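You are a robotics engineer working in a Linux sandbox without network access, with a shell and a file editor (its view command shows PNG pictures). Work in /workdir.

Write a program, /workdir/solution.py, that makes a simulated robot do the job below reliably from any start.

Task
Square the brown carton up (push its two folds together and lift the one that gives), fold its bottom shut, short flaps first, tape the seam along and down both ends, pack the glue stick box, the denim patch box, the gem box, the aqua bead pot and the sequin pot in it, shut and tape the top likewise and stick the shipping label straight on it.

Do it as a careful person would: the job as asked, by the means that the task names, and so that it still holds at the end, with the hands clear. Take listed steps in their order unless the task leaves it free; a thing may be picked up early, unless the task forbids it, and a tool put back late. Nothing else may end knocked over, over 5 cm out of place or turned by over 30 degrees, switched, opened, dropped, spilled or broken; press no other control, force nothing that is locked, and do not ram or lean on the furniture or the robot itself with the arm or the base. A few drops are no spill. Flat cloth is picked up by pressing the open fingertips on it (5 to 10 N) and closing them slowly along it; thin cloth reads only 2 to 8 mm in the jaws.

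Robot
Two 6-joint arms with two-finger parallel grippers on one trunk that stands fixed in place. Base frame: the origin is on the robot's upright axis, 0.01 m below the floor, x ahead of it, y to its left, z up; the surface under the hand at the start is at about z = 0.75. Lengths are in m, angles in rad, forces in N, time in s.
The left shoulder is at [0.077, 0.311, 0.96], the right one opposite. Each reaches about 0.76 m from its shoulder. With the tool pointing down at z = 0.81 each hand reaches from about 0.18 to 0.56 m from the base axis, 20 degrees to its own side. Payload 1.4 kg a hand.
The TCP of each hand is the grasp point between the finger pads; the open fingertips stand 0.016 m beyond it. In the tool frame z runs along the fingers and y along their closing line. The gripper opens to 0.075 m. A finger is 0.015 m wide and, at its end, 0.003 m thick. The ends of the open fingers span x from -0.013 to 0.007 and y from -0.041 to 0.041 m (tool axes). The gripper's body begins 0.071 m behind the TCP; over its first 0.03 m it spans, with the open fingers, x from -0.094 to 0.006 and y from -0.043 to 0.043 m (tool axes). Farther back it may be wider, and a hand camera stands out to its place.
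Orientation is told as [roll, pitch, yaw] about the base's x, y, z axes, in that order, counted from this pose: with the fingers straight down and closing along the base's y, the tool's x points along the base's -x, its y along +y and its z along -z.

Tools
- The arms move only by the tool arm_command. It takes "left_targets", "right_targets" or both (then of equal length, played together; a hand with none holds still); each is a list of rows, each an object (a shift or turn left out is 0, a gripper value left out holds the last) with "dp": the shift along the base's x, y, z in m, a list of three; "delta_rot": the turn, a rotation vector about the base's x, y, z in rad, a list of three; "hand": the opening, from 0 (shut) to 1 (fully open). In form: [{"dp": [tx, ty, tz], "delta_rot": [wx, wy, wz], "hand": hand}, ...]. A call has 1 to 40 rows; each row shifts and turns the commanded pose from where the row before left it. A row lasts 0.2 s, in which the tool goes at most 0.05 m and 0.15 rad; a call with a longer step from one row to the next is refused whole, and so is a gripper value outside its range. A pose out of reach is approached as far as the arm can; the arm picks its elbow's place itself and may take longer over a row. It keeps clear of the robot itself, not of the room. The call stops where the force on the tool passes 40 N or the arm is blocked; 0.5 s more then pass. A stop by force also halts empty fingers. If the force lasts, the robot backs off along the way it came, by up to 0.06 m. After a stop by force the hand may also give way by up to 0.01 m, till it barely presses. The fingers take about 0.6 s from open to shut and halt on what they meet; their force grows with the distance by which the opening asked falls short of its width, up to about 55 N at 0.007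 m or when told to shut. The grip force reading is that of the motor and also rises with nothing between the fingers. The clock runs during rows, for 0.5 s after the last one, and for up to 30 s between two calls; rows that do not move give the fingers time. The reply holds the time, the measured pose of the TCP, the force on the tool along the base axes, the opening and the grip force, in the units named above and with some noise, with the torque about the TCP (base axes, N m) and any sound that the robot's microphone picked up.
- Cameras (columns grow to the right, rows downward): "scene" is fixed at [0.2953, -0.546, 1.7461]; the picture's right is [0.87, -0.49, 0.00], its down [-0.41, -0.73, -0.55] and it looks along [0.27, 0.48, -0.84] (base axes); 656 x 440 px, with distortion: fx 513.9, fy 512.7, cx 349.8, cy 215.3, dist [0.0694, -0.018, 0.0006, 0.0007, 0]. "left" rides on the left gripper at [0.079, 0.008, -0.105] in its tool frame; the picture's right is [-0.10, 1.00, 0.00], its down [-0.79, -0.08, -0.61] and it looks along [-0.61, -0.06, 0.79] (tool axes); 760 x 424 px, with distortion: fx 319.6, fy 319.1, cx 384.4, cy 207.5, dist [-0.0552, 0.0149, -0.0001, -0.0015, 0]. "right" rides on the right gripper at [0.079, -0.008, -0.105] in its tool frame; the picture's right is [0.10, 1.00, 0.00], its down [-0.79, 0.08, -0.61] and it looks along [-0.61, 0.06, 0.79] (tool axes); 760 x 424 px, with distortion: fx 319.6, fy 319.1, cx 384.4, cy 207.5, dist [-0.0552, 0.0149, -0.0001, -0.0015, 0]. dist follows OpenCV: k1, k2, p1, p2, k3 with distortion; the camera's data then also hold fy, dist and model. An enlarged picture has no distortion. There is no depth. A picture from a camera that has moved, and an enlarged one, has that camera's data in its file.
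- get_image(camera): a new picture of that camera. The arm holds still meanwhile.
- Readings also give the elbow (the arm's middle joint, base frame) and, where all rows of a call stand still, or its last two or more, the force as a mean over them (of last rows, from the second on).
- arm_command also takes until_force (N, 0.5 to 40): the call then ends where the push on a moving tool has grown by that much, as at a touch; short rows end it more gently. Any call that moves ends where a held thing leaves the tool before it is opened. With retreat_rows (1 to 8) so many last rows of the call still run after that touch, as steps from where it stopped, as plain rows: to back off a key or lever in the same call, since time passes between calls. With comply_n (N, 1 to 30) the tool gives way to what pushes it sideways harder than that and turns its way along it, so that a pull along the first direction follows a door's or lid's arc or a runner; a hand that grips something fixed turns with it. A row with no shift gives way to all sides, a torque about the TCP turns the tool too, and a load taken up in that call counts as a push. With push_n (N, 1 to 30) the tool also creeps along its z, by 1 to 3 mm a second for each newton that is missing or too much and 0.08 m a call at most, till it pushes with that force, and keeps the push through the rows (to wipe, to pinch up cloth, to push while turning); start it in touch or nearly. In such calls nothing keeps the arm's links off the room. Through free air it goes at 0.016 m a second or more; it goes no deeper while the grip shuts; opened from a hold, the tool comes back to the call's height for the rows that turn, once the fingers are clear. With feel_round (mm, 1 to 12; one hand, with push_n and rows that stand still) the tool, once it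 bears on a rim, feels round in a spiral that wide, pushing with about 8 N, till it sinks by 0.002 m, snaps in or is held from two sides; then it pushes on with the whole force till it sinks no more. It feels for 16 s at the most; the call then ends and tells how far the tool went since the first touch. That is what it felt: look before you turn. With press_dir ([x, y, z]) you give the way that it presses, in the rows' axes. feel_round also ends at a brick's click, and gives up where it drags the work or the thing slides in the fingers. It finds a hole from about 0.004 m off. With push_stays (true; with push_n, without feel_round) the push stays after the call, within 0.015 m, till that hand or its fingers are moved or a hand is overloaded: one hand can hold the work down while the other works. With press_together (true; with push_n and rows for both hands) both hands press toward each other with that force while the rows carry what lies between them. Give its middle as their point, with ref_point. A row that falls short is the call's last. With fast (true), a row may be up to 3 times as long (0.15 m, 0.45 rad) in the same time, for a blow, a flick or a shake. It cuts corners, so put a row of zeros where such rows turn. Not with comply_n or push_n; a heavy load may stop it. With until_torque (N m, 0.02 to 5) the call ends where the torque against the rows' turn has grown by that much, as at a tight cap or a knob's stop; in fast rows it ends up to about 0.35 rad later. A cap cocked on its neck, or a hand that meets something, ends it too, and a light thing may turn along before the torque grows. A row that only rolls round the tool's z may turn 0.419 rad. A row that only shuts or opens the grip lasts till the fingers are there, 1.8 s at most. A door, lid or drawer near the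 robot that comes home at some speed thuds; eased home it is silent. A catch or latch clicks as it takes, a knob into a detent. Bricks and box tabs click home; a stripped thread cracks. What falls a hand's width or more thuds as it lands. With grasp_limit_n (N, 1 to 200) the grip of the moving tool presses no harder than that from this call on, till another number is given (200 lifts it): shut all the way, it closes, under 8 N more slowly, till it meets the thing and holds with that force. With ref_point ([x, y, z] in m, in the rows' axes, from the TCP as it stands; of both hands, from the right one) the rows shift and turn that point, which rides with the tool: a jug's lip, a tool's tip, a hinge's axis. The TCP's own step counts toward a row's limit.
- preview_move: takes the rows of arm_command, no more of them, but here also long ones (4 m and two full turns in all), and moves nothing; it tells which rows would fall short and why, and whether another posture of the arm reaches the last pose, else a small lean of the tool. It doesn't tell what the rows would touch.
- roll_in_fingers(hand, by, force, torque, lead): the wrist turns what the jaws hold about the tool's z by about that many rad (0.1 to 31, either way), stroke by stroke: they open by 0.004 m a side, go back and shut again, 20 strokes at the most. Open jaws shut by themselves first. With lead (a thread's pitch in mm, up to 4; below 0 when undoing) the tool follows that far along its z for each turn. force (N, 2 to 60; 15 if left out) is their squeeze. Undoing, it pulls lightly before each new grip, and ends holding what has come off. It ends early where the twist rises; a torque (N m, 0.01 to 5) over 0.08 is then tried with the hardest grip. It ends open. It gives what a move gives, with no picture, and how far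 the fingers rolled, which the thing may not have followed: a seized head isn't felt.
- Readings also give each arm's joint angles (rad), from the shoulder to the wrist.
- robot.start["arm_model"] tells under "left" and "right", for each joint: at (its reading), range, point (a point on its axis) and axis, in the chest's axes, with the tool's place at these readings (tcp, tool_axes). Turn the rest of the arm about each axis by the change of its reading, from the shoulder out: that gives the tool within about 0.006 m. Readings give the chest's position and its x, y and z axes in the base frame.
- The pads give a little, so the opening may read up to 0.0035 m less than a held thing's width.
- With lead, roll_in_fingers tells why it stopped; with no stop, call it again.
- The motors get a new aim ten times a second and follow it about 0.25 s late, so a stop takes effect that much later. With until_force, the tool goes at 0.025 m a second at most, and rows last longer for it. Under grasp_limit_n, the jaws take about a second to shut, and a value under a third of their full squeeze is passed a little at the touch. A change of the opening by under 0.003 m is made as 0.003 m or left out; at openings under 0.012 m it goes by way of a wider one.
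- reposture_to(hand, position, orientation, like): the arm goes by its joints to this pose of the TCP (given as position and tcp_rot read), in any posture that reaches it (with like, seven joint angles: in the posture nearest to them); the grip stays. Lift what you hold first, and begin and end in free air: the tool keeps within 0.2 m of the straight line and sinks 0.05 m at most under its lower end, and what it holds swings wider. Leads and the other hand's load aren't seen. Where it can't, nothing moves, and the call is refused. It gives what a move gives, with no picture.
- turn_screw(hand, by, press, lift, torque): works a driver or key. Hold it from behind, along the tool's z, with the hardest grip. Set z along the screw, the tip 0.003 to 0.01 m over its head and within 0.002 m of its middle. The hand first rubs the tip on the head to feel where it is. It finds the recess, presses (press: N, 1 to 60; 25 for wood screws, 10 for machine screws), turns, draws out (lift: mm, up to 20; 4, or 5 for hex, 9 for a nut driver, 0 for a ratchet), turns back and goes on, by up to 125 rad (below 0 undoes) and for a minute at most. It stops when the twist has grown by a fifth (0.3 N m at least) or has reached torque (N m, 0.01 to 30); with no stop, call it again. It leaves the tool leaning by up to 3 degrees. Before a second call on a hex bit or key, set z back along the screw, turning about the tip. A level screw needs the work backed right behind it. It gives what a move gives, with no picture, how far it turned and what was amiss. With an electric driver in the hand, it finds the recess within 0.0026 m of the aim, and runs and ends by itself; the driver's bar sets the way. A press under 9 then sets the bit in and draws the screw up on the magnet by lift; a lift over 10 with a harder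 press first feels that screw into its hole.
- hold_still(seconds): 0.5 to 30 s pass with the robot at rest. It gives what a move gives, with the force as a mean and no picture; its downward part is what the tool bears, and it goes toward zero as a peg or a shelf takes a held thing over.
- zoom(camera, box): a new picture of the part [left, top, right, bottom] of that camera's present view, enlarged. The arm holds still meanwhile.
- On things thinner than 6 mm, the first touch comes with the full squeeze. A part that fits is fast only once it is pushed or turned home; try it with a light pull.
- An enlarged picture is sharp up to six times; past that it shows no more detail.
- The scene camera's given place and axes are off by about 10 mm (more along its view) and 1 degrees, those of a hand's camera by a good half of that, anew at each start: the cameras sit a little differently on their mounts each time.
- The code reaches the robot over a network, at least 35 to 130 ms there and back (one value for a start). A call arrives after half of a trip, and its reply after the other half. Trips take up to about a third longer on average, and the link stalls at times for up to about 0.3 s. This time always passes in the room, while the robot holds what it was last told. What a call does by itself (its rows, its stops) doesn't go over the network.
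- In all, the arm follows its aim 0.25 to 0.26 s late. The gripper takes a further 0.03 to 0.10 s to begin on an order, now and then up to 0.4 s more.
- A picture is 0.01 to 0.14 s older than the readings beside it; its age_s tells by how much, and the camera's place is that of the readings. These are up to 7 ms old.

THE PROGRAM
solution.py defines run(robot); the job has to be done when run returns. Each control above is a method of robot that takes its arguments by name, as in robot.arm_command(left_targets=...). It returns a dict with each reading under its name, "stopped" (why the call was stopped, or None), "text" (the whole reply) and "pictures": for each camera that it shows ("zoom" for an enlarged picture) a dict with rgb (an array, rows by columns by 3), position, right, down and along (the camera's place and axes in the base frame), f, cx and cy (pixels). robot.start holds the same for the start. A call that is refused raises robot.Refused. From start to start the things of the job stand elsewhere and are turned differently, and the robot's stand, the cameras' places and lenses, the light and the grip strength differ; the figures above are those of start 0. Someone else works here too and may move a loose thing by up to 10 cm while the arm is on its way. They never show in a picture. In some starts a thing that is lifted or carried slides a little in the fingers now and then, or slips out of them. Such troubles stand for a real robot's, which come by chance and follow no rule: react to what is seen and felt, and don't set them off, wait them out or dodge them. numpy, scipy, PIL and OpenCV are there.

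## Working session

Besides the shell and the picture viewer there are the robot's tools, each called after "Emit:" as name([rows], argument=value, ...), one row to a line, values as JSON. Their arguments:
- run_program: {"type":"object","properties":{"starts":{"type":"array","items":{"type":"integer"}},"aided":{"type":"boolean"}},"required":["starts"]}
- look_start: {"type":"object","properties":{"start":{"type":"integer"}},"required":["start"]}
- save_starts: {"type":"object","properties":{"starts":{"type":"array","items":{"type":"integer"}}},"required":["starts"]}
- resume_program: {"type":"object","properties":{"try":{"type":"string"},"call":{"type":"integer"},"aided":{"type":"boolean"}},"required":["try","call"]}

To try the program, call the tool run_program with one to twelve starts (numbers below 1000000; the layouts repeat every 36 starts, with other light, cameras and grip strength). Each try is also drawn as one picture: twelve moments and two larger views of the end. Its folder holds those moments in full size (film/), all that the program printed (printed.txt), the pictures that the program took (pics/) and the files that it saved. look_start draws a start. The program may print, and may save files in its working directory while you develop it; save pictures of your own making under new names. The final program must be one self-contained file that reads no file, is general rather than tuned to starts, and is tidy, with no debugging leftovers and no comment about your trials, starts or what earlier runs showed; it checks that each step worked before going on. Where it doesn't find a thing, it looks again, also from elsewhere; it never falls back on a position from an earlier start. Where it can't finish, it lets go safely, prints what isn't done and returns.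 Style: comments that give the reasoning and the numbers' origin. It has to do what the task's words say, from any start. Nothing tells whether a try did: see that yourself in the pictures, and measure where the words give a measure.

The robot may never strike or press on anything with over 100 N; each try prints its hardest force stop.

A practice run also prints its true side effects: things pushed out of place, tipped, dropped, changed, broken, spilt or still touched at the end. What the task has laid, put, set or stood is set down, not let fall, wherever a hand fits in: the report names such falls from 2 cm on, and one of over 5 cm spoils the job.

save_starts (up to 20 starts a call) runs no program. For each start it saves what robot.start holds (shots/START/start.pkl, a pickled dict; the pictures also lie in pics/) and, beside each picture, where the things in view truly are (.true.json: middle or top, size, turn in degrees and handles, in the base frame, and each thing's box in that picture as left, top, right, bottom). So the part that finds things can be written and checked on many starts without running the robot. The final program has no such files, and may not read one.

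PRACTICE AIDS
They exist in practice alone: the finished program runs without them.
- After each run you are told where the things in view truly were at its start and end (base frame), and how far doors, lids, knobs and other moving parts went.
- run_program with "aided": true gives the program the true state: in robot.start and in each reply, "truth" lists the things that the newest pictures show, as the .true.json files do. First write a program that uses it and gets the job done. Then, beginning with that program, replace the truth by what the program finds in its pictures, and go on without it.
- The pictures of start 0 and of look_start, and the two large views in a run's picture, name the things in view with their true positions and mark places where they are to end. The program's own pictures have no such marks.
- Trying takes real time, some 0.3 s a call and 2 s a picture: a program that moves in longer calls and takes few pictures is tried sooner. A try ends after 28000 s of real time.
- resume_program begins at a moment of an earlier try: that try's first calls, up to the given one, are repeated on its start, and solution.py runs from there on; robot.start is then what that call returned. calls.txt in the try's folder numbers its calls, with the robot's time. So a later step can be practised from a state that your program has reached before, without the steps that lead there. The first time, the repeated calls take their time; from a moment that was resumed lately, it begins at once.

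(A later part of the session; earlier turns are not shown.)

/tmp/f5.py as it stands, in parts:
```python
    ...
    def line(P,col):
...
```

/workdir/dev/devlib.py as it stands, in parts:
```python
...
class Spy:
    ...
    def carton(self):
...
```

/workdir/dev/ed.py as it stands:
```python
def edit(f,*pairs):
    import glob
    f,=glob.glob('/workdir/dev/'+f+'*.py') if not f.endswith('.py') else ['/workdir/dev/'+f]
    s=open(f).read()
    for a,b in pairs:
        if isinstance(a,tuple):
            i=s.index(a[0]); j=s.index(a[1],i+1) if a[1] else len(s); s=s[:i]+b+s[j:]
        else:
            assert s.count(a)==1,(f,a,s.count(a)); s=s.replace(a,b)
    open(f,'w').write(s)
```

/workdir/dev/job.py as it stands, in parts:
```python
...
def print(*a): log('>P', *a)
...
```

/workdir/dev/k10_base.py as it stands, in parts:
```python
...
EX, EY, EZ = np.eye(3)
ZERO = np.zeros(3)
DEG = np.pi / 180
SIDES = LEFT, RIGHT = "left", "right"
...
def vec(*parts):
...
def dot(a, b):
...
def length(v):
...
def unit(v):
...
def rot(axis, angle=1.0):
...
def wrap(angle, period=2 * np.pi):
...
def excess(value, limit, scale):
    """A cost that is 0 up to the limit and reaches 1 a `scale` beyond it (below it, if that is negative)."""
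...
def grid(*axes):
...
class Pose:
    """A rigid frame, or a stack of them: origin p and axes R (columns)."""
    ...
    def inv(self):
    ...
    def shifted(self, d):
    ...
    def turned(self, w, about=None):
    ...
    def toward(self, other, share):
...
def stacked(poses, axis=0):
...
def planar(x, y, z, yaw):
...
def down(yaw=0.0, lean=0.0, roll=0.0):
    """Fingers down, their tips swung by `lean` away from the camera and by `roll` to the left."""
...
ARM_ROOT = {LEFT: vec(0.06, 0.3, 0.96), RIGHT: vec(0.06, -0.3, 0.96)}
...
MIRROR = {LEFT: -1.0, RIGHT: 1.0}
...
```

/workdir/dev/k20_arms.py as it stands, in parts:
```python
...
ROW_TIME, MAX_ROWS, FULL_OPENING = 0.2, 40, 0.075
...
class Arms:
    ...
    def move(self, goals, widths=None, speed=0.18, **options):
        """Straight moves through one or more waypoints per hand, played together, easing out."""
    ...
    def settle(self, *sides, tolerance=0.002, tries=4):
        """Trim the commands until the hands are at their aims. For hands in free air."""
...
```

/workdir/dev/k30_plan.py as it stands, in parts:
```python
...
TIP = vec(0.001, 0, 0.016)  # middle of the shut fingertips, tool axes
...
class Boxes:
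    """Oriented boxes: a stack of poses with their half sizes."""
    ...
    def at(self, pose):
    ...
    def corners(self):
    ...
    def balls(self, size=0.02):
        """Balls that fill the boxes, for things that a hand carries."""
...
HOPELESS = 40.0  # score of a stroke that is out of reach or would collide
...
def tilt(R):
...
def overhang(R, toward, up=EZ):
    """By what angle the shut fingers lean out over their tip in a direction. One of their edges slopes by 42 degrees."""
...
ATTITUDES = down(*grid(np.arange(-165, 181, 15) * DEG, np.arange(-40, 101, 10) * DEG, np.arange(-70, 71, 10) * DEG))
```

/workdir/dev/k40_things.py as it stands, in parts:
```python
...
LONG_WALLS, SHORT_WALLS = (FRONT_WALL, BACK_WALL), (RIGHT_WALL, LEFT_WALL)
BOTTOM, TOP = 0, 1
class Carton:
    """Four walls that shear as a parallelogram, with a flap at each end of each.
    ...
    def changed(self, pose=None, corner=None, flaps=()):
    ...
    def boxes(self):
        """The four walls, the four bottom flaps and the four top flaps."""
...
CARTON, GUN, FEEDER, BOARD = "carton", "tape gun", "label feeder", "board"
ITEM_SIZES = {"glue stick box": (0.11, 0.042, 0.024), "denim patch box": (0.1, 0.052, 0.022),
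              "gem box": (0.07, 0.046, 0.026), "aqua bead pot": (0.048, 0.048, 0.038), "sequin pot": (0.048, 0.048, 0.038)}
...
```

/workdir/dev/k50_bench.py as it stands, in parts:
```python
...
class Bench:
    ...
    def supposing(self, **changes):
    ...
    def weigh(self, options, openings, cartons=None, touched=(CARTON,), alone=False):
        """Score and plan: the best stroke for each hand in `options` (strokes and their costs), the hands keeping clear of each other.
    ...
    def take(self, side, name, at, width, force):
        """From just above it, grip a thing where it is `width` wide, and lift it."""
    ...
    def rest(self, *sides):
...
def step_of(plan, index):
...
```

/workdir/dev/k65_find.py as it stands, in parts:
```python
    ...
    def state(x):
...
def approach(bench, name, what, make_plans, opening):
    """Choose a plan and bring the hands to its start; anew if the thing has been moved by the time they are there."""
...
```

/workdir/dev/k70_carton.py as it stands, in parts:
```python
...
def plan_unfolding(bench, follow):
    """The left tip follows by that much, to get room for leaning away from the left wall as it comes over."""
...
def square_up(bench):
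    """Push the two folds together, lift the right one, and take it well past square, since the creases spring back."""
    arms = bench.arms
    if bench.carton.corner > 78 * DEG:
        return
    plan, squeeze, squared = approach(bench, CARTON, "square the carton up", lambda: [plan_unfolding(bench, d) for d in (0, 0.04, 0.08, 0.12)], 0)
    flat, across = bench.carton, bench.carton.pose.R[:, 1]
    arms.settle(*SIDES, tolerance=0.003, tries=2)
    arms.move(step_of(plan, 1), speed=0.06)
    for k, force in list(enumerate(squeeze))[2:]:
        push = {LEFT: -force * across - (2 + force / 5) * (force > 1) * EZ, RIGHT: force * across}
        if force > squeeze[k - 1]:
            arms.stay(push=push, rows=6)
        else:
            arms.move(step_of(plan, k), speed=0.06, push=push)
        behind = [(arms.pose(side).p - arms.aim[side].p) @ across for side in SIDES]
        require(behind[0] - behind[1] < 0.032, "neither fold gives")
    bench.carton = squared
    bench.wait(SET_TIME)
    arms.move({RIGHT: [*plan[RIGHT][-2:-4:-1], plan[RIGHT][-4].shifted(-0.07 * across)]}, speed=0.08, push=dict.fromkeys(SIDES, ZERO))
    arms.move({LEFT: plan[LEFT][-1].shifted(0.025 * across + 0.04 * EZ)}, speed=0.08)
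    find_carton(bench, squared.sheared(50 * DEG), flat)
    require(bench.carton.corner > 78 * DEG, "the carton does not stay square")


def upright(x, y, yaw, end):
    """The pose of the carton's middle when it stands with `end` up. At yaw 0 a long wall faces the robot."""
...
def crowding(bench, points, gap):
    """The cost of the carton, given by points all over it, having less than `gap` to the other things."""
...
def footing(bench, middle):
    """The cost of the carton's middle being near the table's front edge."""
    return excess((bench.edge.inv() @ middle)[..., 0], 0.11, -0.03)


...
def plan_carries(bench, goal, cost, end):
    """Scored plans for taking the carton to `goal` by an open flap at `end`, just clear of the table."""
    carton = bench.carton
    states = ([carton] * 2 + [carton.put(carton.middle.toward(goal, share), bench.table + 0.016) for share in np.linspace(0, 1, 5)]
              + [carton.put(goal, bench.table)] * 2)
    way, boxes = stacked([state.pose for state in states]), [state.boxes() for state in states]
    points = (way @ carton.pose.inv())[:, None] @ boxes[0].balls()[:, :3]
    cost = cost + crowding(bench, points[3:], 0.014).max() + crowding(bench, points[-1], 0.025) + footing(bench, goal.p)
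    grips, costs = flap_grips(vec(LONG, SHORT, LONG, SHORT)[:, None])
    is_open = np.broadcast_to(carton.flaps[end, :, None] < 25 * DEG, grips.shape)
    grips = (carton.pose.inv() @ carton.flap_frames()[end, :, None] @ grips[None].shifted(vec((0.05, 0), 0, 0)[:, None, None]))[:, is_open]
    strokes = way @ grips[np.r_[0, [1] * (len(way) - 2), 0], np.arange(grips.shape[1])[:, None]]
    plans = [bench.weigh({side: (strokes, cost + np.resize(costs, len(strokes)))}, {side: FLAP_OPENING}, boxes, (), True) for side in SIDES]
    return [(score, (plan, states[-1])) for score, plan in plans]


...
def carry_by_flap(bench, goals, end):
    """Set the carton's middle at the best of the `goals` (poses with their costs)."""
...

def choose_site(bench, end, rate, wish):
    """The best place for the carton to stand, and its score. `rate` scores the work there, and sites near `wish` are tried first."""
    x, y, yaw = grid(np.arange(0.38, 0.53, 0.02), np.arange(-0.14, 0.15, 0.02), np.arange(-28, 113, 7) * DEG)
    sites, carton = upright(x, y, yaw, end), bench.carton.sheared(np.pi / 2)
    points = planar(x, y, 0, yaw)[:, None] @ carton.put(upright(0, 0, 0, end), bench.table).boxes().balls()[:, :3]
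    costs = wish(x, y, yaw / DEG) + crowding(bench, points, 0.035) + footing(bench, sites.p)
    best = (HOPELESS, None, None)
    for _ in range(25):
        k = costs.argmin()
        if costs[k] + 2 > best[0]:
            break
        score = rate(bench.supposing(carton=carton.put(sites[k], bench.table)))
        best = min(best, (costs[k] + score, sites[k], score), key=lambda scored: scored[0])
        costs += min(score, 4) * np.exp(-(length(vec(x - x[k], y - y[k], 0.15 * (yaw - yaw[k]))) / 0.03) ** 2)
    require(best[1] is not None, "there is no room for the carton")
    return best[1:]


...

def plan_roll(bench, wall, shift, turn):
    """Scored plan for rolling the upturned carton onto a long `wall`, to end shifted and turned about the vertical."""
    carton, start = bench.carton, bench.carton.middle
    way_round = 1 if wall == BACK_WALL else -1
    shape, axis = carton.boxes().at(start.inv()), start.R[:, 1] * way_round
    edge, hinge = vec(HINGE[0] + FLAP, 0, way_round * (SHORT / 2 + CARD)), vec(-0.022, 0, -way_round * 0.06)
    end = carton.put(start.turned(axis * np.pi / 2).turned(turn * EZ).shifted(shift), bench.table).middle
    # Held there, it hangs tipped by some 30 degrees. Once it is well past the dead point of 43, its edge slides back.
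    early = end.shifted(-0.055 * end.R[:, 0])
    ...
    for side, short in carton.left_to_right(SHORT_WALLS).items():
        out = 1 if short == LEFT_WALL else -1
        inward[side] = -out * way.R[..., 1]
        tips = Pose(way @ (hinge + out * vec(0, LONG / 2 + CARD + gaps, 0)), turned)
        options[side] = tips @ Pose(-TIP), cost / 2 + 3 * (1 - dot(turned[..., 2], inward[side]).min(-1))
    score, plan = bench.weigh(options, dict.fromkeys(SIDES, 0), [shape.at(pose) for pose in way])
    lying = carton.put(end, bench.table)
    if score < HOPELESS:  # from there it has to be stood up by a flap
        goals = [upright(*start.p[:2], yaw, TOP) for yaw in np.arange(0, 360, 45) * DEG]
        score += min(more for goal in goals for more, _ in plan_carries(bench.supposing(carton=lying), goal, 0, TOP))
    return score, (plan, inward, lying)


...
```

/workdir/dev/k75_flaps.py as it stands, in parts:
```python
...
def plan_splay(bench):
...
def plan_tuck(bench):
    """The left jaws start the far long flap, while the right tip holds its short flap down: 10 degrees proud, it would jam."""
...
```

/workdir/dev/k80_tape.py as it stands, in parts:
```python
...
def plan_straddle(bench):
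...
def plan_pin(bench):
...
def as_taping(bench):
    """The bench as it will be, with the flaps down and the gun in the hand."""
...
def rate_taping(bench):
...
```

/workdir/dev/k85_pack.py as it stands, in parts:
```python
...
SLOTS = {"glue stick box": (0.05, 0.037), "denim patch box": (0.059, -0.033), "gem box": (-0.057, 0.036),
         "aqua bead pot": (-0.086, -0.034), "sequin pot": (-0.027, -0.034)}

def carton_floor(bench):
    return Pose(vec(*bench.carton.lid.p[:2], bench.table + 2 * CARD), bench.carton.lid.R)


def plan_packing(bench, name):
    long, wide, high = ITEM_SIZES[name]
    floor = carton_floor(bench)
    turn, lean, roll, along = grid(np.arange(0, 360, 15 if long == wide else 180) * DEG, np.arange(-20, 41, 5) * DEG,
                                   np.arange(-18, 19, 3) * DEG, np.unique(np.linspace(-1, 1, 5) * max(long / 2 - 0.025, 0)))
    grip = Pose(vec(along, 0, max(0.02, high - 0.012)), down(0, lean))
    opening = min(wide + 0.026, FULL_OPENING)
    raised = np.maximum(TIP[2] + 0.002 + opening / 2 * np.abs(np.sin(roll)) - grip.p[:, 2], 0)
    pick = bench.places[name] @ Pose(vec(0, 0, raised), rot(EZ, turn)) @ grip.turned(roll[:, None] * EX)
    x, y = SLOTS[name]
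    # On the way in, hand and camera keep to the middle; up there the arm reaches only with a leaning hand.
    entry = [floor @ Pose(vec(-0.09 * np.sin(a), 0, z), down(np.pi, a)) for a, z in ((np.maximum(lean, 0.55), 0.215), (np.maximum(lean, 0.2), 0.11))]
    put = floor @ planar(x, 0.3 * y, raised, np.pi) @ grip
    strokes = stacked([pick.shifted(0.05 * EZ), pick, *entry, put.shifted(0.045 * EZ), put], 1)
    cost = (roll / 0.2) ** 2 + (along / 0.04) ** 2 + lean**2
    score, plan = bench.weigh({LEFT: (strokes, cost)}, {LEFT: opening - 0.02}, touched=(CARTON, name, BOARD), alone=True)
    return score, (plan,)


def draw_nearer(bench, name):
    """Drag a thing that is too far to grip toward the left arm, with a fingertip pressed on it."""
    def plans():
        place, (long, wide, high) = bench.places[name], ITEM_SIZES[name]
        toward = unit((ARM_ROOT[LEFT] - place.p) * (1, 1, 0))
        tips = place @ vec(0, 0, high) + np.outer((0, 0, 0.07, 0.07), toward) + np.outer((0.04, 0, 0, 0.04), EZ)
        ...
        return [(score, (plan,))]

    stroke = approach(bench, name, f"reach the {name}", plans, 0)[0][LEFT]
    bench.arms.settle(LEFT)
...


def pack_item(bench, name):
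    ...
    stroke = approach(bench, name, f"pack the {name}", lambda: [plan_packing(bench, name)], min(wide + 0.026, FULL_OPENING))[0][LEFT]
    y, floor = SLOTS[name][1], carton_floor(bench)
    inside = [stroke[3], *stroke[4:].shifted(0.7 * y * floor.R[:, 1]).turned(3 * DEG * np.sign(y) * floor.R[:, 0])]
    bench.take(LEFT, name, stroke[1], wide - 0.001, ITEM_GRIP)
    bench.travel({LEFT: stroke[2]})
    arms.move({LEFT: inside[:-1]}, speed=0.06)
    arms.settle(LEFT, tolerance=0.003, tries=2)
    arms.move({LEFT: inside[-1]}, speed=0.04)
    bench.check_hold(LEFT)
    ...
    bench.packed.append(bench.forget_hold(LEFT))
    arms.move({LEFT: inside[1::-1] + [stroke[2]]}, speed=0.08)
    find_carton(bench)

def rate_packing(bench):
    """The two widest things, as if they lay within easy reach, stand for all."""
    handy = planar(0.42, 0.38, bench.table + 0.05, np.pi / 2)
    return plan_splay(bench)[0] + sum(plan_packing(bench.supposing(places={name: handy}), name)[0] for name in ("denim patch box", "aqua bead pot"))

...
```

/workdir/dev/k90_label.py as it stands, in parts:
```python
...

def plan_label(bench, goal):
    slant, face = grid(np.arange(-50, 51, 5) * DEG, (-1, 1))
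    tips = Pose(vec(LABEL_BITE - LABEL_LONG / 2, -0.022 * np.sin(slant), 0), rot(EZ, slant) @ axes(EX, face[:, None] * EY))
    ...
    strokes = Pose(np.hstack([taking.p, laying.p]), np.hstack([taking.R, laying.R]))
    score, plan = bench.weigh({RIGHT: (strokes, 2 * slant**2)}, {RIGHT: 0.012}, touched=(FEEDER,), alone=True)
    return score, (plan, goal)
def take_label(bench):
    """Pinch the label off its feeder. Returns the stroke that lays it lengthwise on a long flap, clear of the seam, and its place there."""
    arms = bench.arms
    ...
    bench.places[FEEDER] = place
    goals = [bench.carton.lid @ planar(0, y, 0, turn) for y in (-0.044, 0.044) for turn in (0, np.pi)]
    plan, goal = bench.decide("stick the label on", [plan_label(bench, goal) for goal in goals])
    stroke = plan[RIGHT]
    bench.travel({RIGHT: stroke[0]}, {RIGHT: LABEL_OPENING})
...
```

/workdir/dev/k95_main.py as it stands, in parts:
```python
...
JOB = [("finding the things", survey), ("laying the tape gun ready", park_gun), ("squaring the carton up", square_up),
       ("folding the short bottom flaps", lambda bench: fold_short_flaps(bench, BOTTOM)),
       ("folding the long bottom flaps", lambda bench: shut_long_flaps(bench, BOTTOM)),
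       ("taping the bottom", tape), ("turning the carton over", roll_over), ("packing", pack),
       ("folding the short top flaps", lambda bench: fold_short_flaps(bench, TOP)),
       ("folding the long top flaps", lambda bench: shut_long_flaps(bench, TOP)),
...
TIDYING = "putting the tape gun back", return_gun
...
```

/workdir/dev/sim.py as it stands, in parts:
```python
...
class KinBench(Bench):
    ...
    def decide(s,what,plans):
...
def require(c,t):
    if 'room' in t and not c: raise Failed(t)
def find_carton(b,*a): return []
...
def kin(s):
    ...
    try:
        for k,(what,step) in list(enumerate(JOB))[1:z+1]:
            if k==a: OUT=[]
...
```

```bash
cd /workdir && python3 - <<'E'
exec(open('/workdir/dev/ed.py').read())
edit('k85',(('SLOTS = ','def carton_floor'),'''SLOTS = {"aqua bead pot": (-0.087, -0.034), "gem box": (-0.074, 0.036), "sequin pot": (-0.03, -0.034),
         "glue stick box": (0.03, 0.037), "denim patch box": (0.056, -0.033)}


'''),
(('def plan_packing','def draw_nearer'),'''def plan_packing(bench, name):
    (long, wide, high), (x, y), floor = ITEM_SIZES[name], SLOTS[name], carton_floor(bench)
    turn, lean, roll, along, inward = grid(np.arange(0, 360, 20 if long == wide else 180) * DEG, np.arange(-20, 41, 5) * DEG, np.arange(-18, 19, 6) * DEG,
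                                           np.unique(np.linspace(-1, 1, 7) * (long / 2 - 0.014) * (long > wide)), vec(3, 8, 13) * DEG)
    grip = Pose(vec(along, 0, max(0.02, high - 0.012)), down(0, lean))

    def rolled(angle, opening):
        """The jaws may close at a slant, since the thing rights itself; the lower fingertip has to stay over the ground."""
        return grip.turned(angle[:, None] * EX).shifted(np.outer(np.maximum(TIP[2] + 0.002 + opening / 2 * np.abs(angle) - grip.p[:, 2], 0), EZ))

    pick = bench.places[name] @ planar(0, 0, 0, turn) @ rolled(roll, FULL_OPENING)
    put = floor @ planar(x, y, 0, np.pi) @ rolled(-np.sign(y) * inward, wide)
    # On the way in, hand and camera keep to the middle; up there the arm reaches only with a leaning hand.
    aside = 0.6 * unit(floor.inv() @ ARM_ROOT[LEFT])[1]
    entry = [floor @ Pose(vec(-0.09 * np.sin(a), -0.07 * b, z), down(np.pi, a, b))
             for a, b, z in ((np.maximum(lean, 0.65), aside, 0.215), (np.maximum(lean, 0.3), 0.6 * aside, 0.11))]
    strokes = stacked([pick.shifted(0.05 * EZ), pick, *entry, put.shifted(0.04 * EZ), put], 1)
    cost = (roll / 0.2) ** 2 + (along / 0.06) ** 2 + lean**2 + (inward / 0.25) ** 2
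    score, plan = bench.weigh({LEFT: (strokes, cost)}, {LEFT: wide - 0.01}, touched=(CARTON, name, BOARD), alone=True)
    return score, (plan,)


'''),
(('    y, floor = SLOTS','    bench.take(LEFT'),''),
('inside[:-1]','stroke[3:5]'),('inside[-1]','stroke[5]'),('inside[1::-1] + [stroke[2]]','stroke[4:1:-1]'))
E
cat > /tmp/m.py <<'E'
import sys; __name__='x'
exec(open('/workdir/dev/sim.py').read())
b=kin(2); b.places={}; b.clutter=Boxes(); b.edge=planar(.17,0,b.table,0); OUT=[]
handy = planar(0.42, 0.38, b.table + 0.05, np.pi / 2)
for x,y in eval(sys.argv[1]):
    row=[]
    for yaw in (14,35,56,77,98):
        b.carton=Carton(Pose(),np.pi/2,[[np.pi/2]*4,[0,-.38,0,-.38]]).put(upright(x,y,yaw*DEG,TOP),b.table)
        row+=[f"{plan_packing(b.supposing(places={n:handy}),n)[0]:2.0f}" for n in SLOTS]+[f"s{plan_splay(b.supposing(carton=b.carton.changed(flaps={TOP:0})))[0]:.0f}|"]
    print(x,y,*row)
E
export OMP_NUM_THREADS=1 OPENBLAS_NUM_THREADS=1; python3 /tmp/m.py "[(.34,-.08),(.34,-.14),(.38,-.04),(.38,-.1),(.42,0)]" > /tmp/a.txt & time python3 /tmp/m.py "[(.42,-.04),(.42,-.08),(.44,-.05),(.44,-.1),(.46,0)]"; wait; cat /tmp/a.txt
```

```text
0.42 -0.04  2  0  1  1  2 s0|  1  0  0  1  2 s0|  1  0  0  1  2 s1|  1  1  0  1  1 s40|  1  1  0  3  1 s40|
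0.42 -0.08  2  0  2  2  6 s0|  1  0  2  6  6 s0|  1  1  2  6  6 s1|  1  1  1  3  6 s40|  1  2  0  4  2 s40|
0.44 -0.05  2  0  1  1  5 s0|  1  0  2  3  6 s0|  1  0  2  6  6 s1|  1  1  0  2  6 s40|  1  1  0  3  2 s40|
0.44 -0.1  2  1 20  7  6 s0|  5  4 40 12 10 s0|  3  3 40 11  9 s1|  1  1  9  7  6 s40|  1  2  8  7  6 s40|
0.46 0  2  0  1  0  2 s0|  1  0  1  1  3 s0|  1  0  0  1  3 s1|  1  1  0  2  2 s40|  1  1  0  2  1 s40|
0.34 -0.08  1  0  1  1  1 s0|  1  0  0  1  1 s1|  1  1  0  1  1 s1|  1  1  0  2  1 s14|  1  3  0  6  0 s50|
0.34 -0.14  1  0  2  6  6 s0|  1  0  2  6  6 s0|  1  1  2  5  6 s1|  1  1  0  2  4 s45|  1  3  0  7  1 s51|
0.38 -0.04  2  0  1  1  1 s0|  1  0  0  1  1 s0|  1  1  0  1  1 s1|  1  1  0  1  1 s41|  1  2  0  4  0 s41|
0.38 -0.1  1  0  1  1  5 s0|  1  0  1  3  6 s0|  1  1  0  2  6 s1|  1  1  0  2  2 s41|  1  2  0  5  1 s42|
0.42 0  2  0  1  0  2 s0|  1  0  1  1  1 s0|  1  0  0  1  1 s1|  1  1  0  1  1 s40|  1  1  0  2  0 s40|
real	0m10.225s
user	0m9.881s
sys	0m0.291s
```

```bash
cd /workdir && python3 - <<'E'
exec(open('/workdir/dev/ed.py').read())
edit('k85',('''    """The two widest things, as if they lay within easy reach, stand for all."""
''','''    """How well the things would go in, if they lay within easy reach."""
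'''),('for name in ("denim patch box", "aqua bead pot"))','for name in SLOTS) / 2'))
edit('k70',("0.11, -0.03)","0.1, -0.035)"),
('''    plans = [bench.weigh({side: (strokes, cost + np.resize(costs, len(strokes)))}''','''    # The pads hold little twist, so the weight must not have a long lever about their closing line.
    lever = np.abs(dot(np.cross(stacked([state.middle for state in states]).p - strokes.p, EZ), strokes.R[..., 1])).max(1)
    plans = [bench.weigh({side: (strokes, cost + np.resize(costs, len(strokes)) + excess(lever, 0.03, 0.025))}'''),
(('def choose_site','def plan_roll'),'''def plan_slide(bench, goal, cost):
    carton = bench.carton
    states = [carton.put(carton.middle.toward(goal, share), bench.table) for share in (0, 0, 0.33, 0.67, 1, 1)]
    way, shape = stacked([state.middle for state in states]), carton.boxes().at(carton.middle.inv())
    points = way[:, None] @ shape.balls()[:, :3]
    cost = cost + crowding(bench, points[2:], 0.014).max() + footing(bench, goal.p)
    off, options = vec(1, 0, 0, 0, 0, 1)[:, None], {}
    left = way.R[..., 1] * np.sign(way.R[:, 1, 1].mean())
    for side, out in zip(SIDES, (left, -left)):
        tips = vec(*way.p.T[:2], bench.table + 0.004) + out * (shape.corners()[..., 1].max() + 0.016 * off) + 0.05 * off * EZ
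        options[side] = (Pose(tips, ATTITUDES[:, None]) @ Pose(-TIP),
                         cost / 2 + tilt(ATTITUDES) ** 2 + excess(overhang(ATTITUDES[:, None], -out[:, None]).min(1), -0.4, -0.2))
    score, plan = bench.weigh(options, dict.fromkeys(SIDES, 0), [state.boxes() for state in states], (CARTON, BOARD))
    return score, (plan, left, states[-1])


def slide_carton(bench, goals):
    """Slide the carton to the best of the `goals`, between two fingertips low on its ends."""
    arms = bench.arms
    plan, left, slid = approach(bench, CARTON, "slide the carton", lambda: [plan_slide(bench, *goal) for goal in goals], 0)
    arms.settle(*SIDES, tolerance=0.004, tries=2)
    arms.move({side: plan[side][0].shifted(-0.05 * EZ) for side in SIDES}, speed=0.06)
    before, bench.carton = bench.carton, slid
    for k in range(1, len(left) - 1):
        arms.move(step_of(plan, k), speed=0.04, push={side: MIRROR[side] * 3 * left[k] - EZ for side in SIDES})
    arms.move({side: plan[side][-1].shifted(-0.045 * EZ) for side in SIDES}, speed=0.04, push=dict.fromkeys(SIDES, ZERO))
    arms.move(step_of(plan, -1), speed=0.08)
    find_carton(bench, before)


def choose_site(bench, posture, rate, wish):
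    """The best place for the carton, and its score. `rate` scores the work there, and sites near `wish` are tried first."""
    x, y, yaw = grid(np.arange(0.34, 0.55, 0.02), np.arange(-0.24, 0.15, 0.02), np.arange(-28, 64, 7) * DEG)
    sites = planar(x, y, 0, yaw)
    points = sites[:, None] @ bench.carton.put(posture, bench.table).boxes().balls(0.03)[:, :3]
    costs = wish(x, y, yaw / DEG) + crowding(bench, points, 0.035) + footing(bench, sites.p)
    best = (HOPELESS, None, None)
    for _ in range(25):
        k = costs.argmin()
        if costs[k] + 2.5 > best[0]:
            break
        score = rate(bench.supposing(carton=bench.carton.put(sites[k] @ posture, bench.table)))
        best = min(best, (costs[k] + score, sites[k] @ posture, score), key=lambda scored: scored[0])
        costs += min(score, 4) * np.exp(-(length(vec(x - x[k], y - y[k], 0.15 * (yaw - yaw[k]))) / 0.03) ** 2)
    require(best[1] is not None, "there is no room for the carton")
    return best[1:]


def rate_standing_up(bench, end):
    goals = [upright(*bench.carton.middle.p[:2], yaw, end) for yaw in np.arange(0, 360, 30) * DEG]
    return min(score for goal in goals for score, _ in plan_carries(bench, goal, 0, end))


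def bring_carton(bench, end, rate, wish):
    """Get the carton to where the work ahead can be done: carried by a flap with `end` up, or if that is None, slid as it is."""
    if end not in (None, bench.carton.up) and rate_standing_up(bench, end) > 3:
        bring_carton(bench, None, lambda there: rate_standing_up(there, end), lambda x, y, yaw: ((x - 0.46) / 0.06) ** 2 + ((y + 0.04) / 0.1) ** 2 + ((yaw - 21) / 20) ** 2)
    middle = bench.carton.middle
    posture = Pose(R=rot(EZ, np.arctan(middle.R[0, 1] / middle.R[1, 1])) @ middle.R) if end is None else upright(0, 0, 0, end)
    site, score = choose_site(bench, posture, rate, wish)
    # What the wrist can't do in one go is done by way of another pose, the less readily the more often.
    for detour in (1.5, 3, 6, 12, None):
        if end in (None, bench.carton.up) and rate(bench) + footing(bench, bench.carton.middle.p) < score + footing(bench, site.p) + (detour or 12) ** 0.7:
            return
        require(detour, "the carton can't be brought to where the hands reach it")
        if end is None:
            slide_carton(bench, [(site, 0), (bench.carton.middle.toward(site, 0.5), detour)])
        else:
            carry_by_flap(bench, [(site.turned(turn * EZ).shifted(shift), 0.3 * abs(wrap(turn, np.pi)) + detour * (abs(wrap(turn, np.pi)) + length(shift) > 0.01))
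                                  for turn in np.arange(0, 360, 30) * DEG for shift in (ZERO, 0.05 * EX, -0.05 * EY)], end)


'''),
('''        goals = [upright(*start.p[:2], yaw, TOP) for yaw in np.arange(0, 360, 45) * DEG]
        score += min(more for goal in goals for more, _ in plan_carries(bench.supposing(carton=lying), goal, 0, TOP))
''','''        score += min(rate_standing_up(bench.supposing(carton=lying), TOP), 3)
'''),
('''    plan, squeeze, squared = approach(bench, CARTON, "square the carton up", lambda: [plan_unfolding(bench, d) for d in (0, 0.04, 0.08, 0.12)], 0)
''','''
    def plans(bench=bench):
        return [plan_unfolding(bench, follow) for follow in (0, 0.04, 0.08)]

    def rate(bench):
        return min(score for score, _ in plans(bench))

    if rate(bench) > 3:
        bring_carton(bench, None, rate, lambda x, y, yaw: ((x - 0.44) / 0.06) ** 2 + ((y + 0.08) / 0.1) ** 2 + ((yaw - 10) / 20) ** 2)
    plan, squeeze, squared = approach(bench, CARTON, "square the carton up", plans, 0)
'''))
edit('k90',('''def plan_label(bench, goal):
    slant''','''def plan_label(bench):
    """The best scored plan for laying the label lengthwise on a long flap, clear of the seam."""
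    goals = [bench.carton.lid @ planar(0, y, 0, turn) for y in (-0.044, 0.044) for turn in (0, np.pi)]
    return min((plan_laying(bench, goal) for goal in goals), key=lambda scored: scored[0])


def plan_laying(bench, goal):
    slant'''),("touched=(FEEDER,)","touched=(CARTON, FEEDER)"),
('''    goals = [bench.carton.lid @ planar(0, y, 0, turn) for y in (-0.044, 0.044) for turn in (0, np.pi)]
    plan, goal = bench.decide("stick the label on", [plan_label(bench, goal) for goal in goals])
''','''    plan, goal = bench.decide("stick the label on", [plan_label(bench)])
'''),("Returns the stroke that lays it lengthwise on a long flap, clear of the seam, and its place there.","Returns the stroke that lays it on the carton, and its place there."),
('''    arms = bench.arms
    bench.rest(LEFT)
''','''    arms, (x0, y0, _) = bench.arms, bench.carton.middle.p
    if plan_label(bench)[0] > 3:
        bring_carton(bench, None, lambda there: plan_label(there)[0], lambda x, y, yaw: ((x - x0) / 0.08) ** 2 + ((y - y0) / 0.08) ** 2 + ((yaw - 35) / 30) ** 2)
    bench.rest(LEFT)
'''))
edit('sim.py',("list(enumerate(JOB))","list(enumerate(JOB+[TIDYING]))"),("    if 'room' in t and","    if ('room' in t or 'brought' in t) and"))
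E
cat > /tmp/m.py <<'E'
import sys; __name__='x'
exec(open('/workdir/dev/sim.py').read())
b=kin(2); OUT=[]
for what,step in JOB[1:8]: step(b)
for x,y,yaw in((.46,-.02,42),(.46,0,42),(.46,-.1,28)):
    t=b.supposing(carton=b.carton.put(upright(x,y,yaw*DEG,TOP),b.table)); a=as_taping(t)
    print(rate_taping(t),plan_straddle(a)[0],plan_pin(a)[0],plan_tuck(t.supposing(carton=t.carton.changed(flaps={(TOP, SHORT_WALLS): 1.5})))[0],plan_label(a.supposing(held={},load=b.load))[0])
print(b.held,b.places.keys())
E
python3 /tmp/m.py
```

```text
40.11988924771529 0.0005569022097388636 0.11933234550555473 0.2858292119489231 0.8414729814777134
40.12578404123293 0.0005569022097388636 0.12522713902319857 0.28582921194890637 1.0021004938840865
0.34807485188148946 0.0005569022097388636 0.24387819902112814 0.33200433241074806 1.4804380890609046
{} dict_keys(['label feeder', 'board', 'tape gun'])
```

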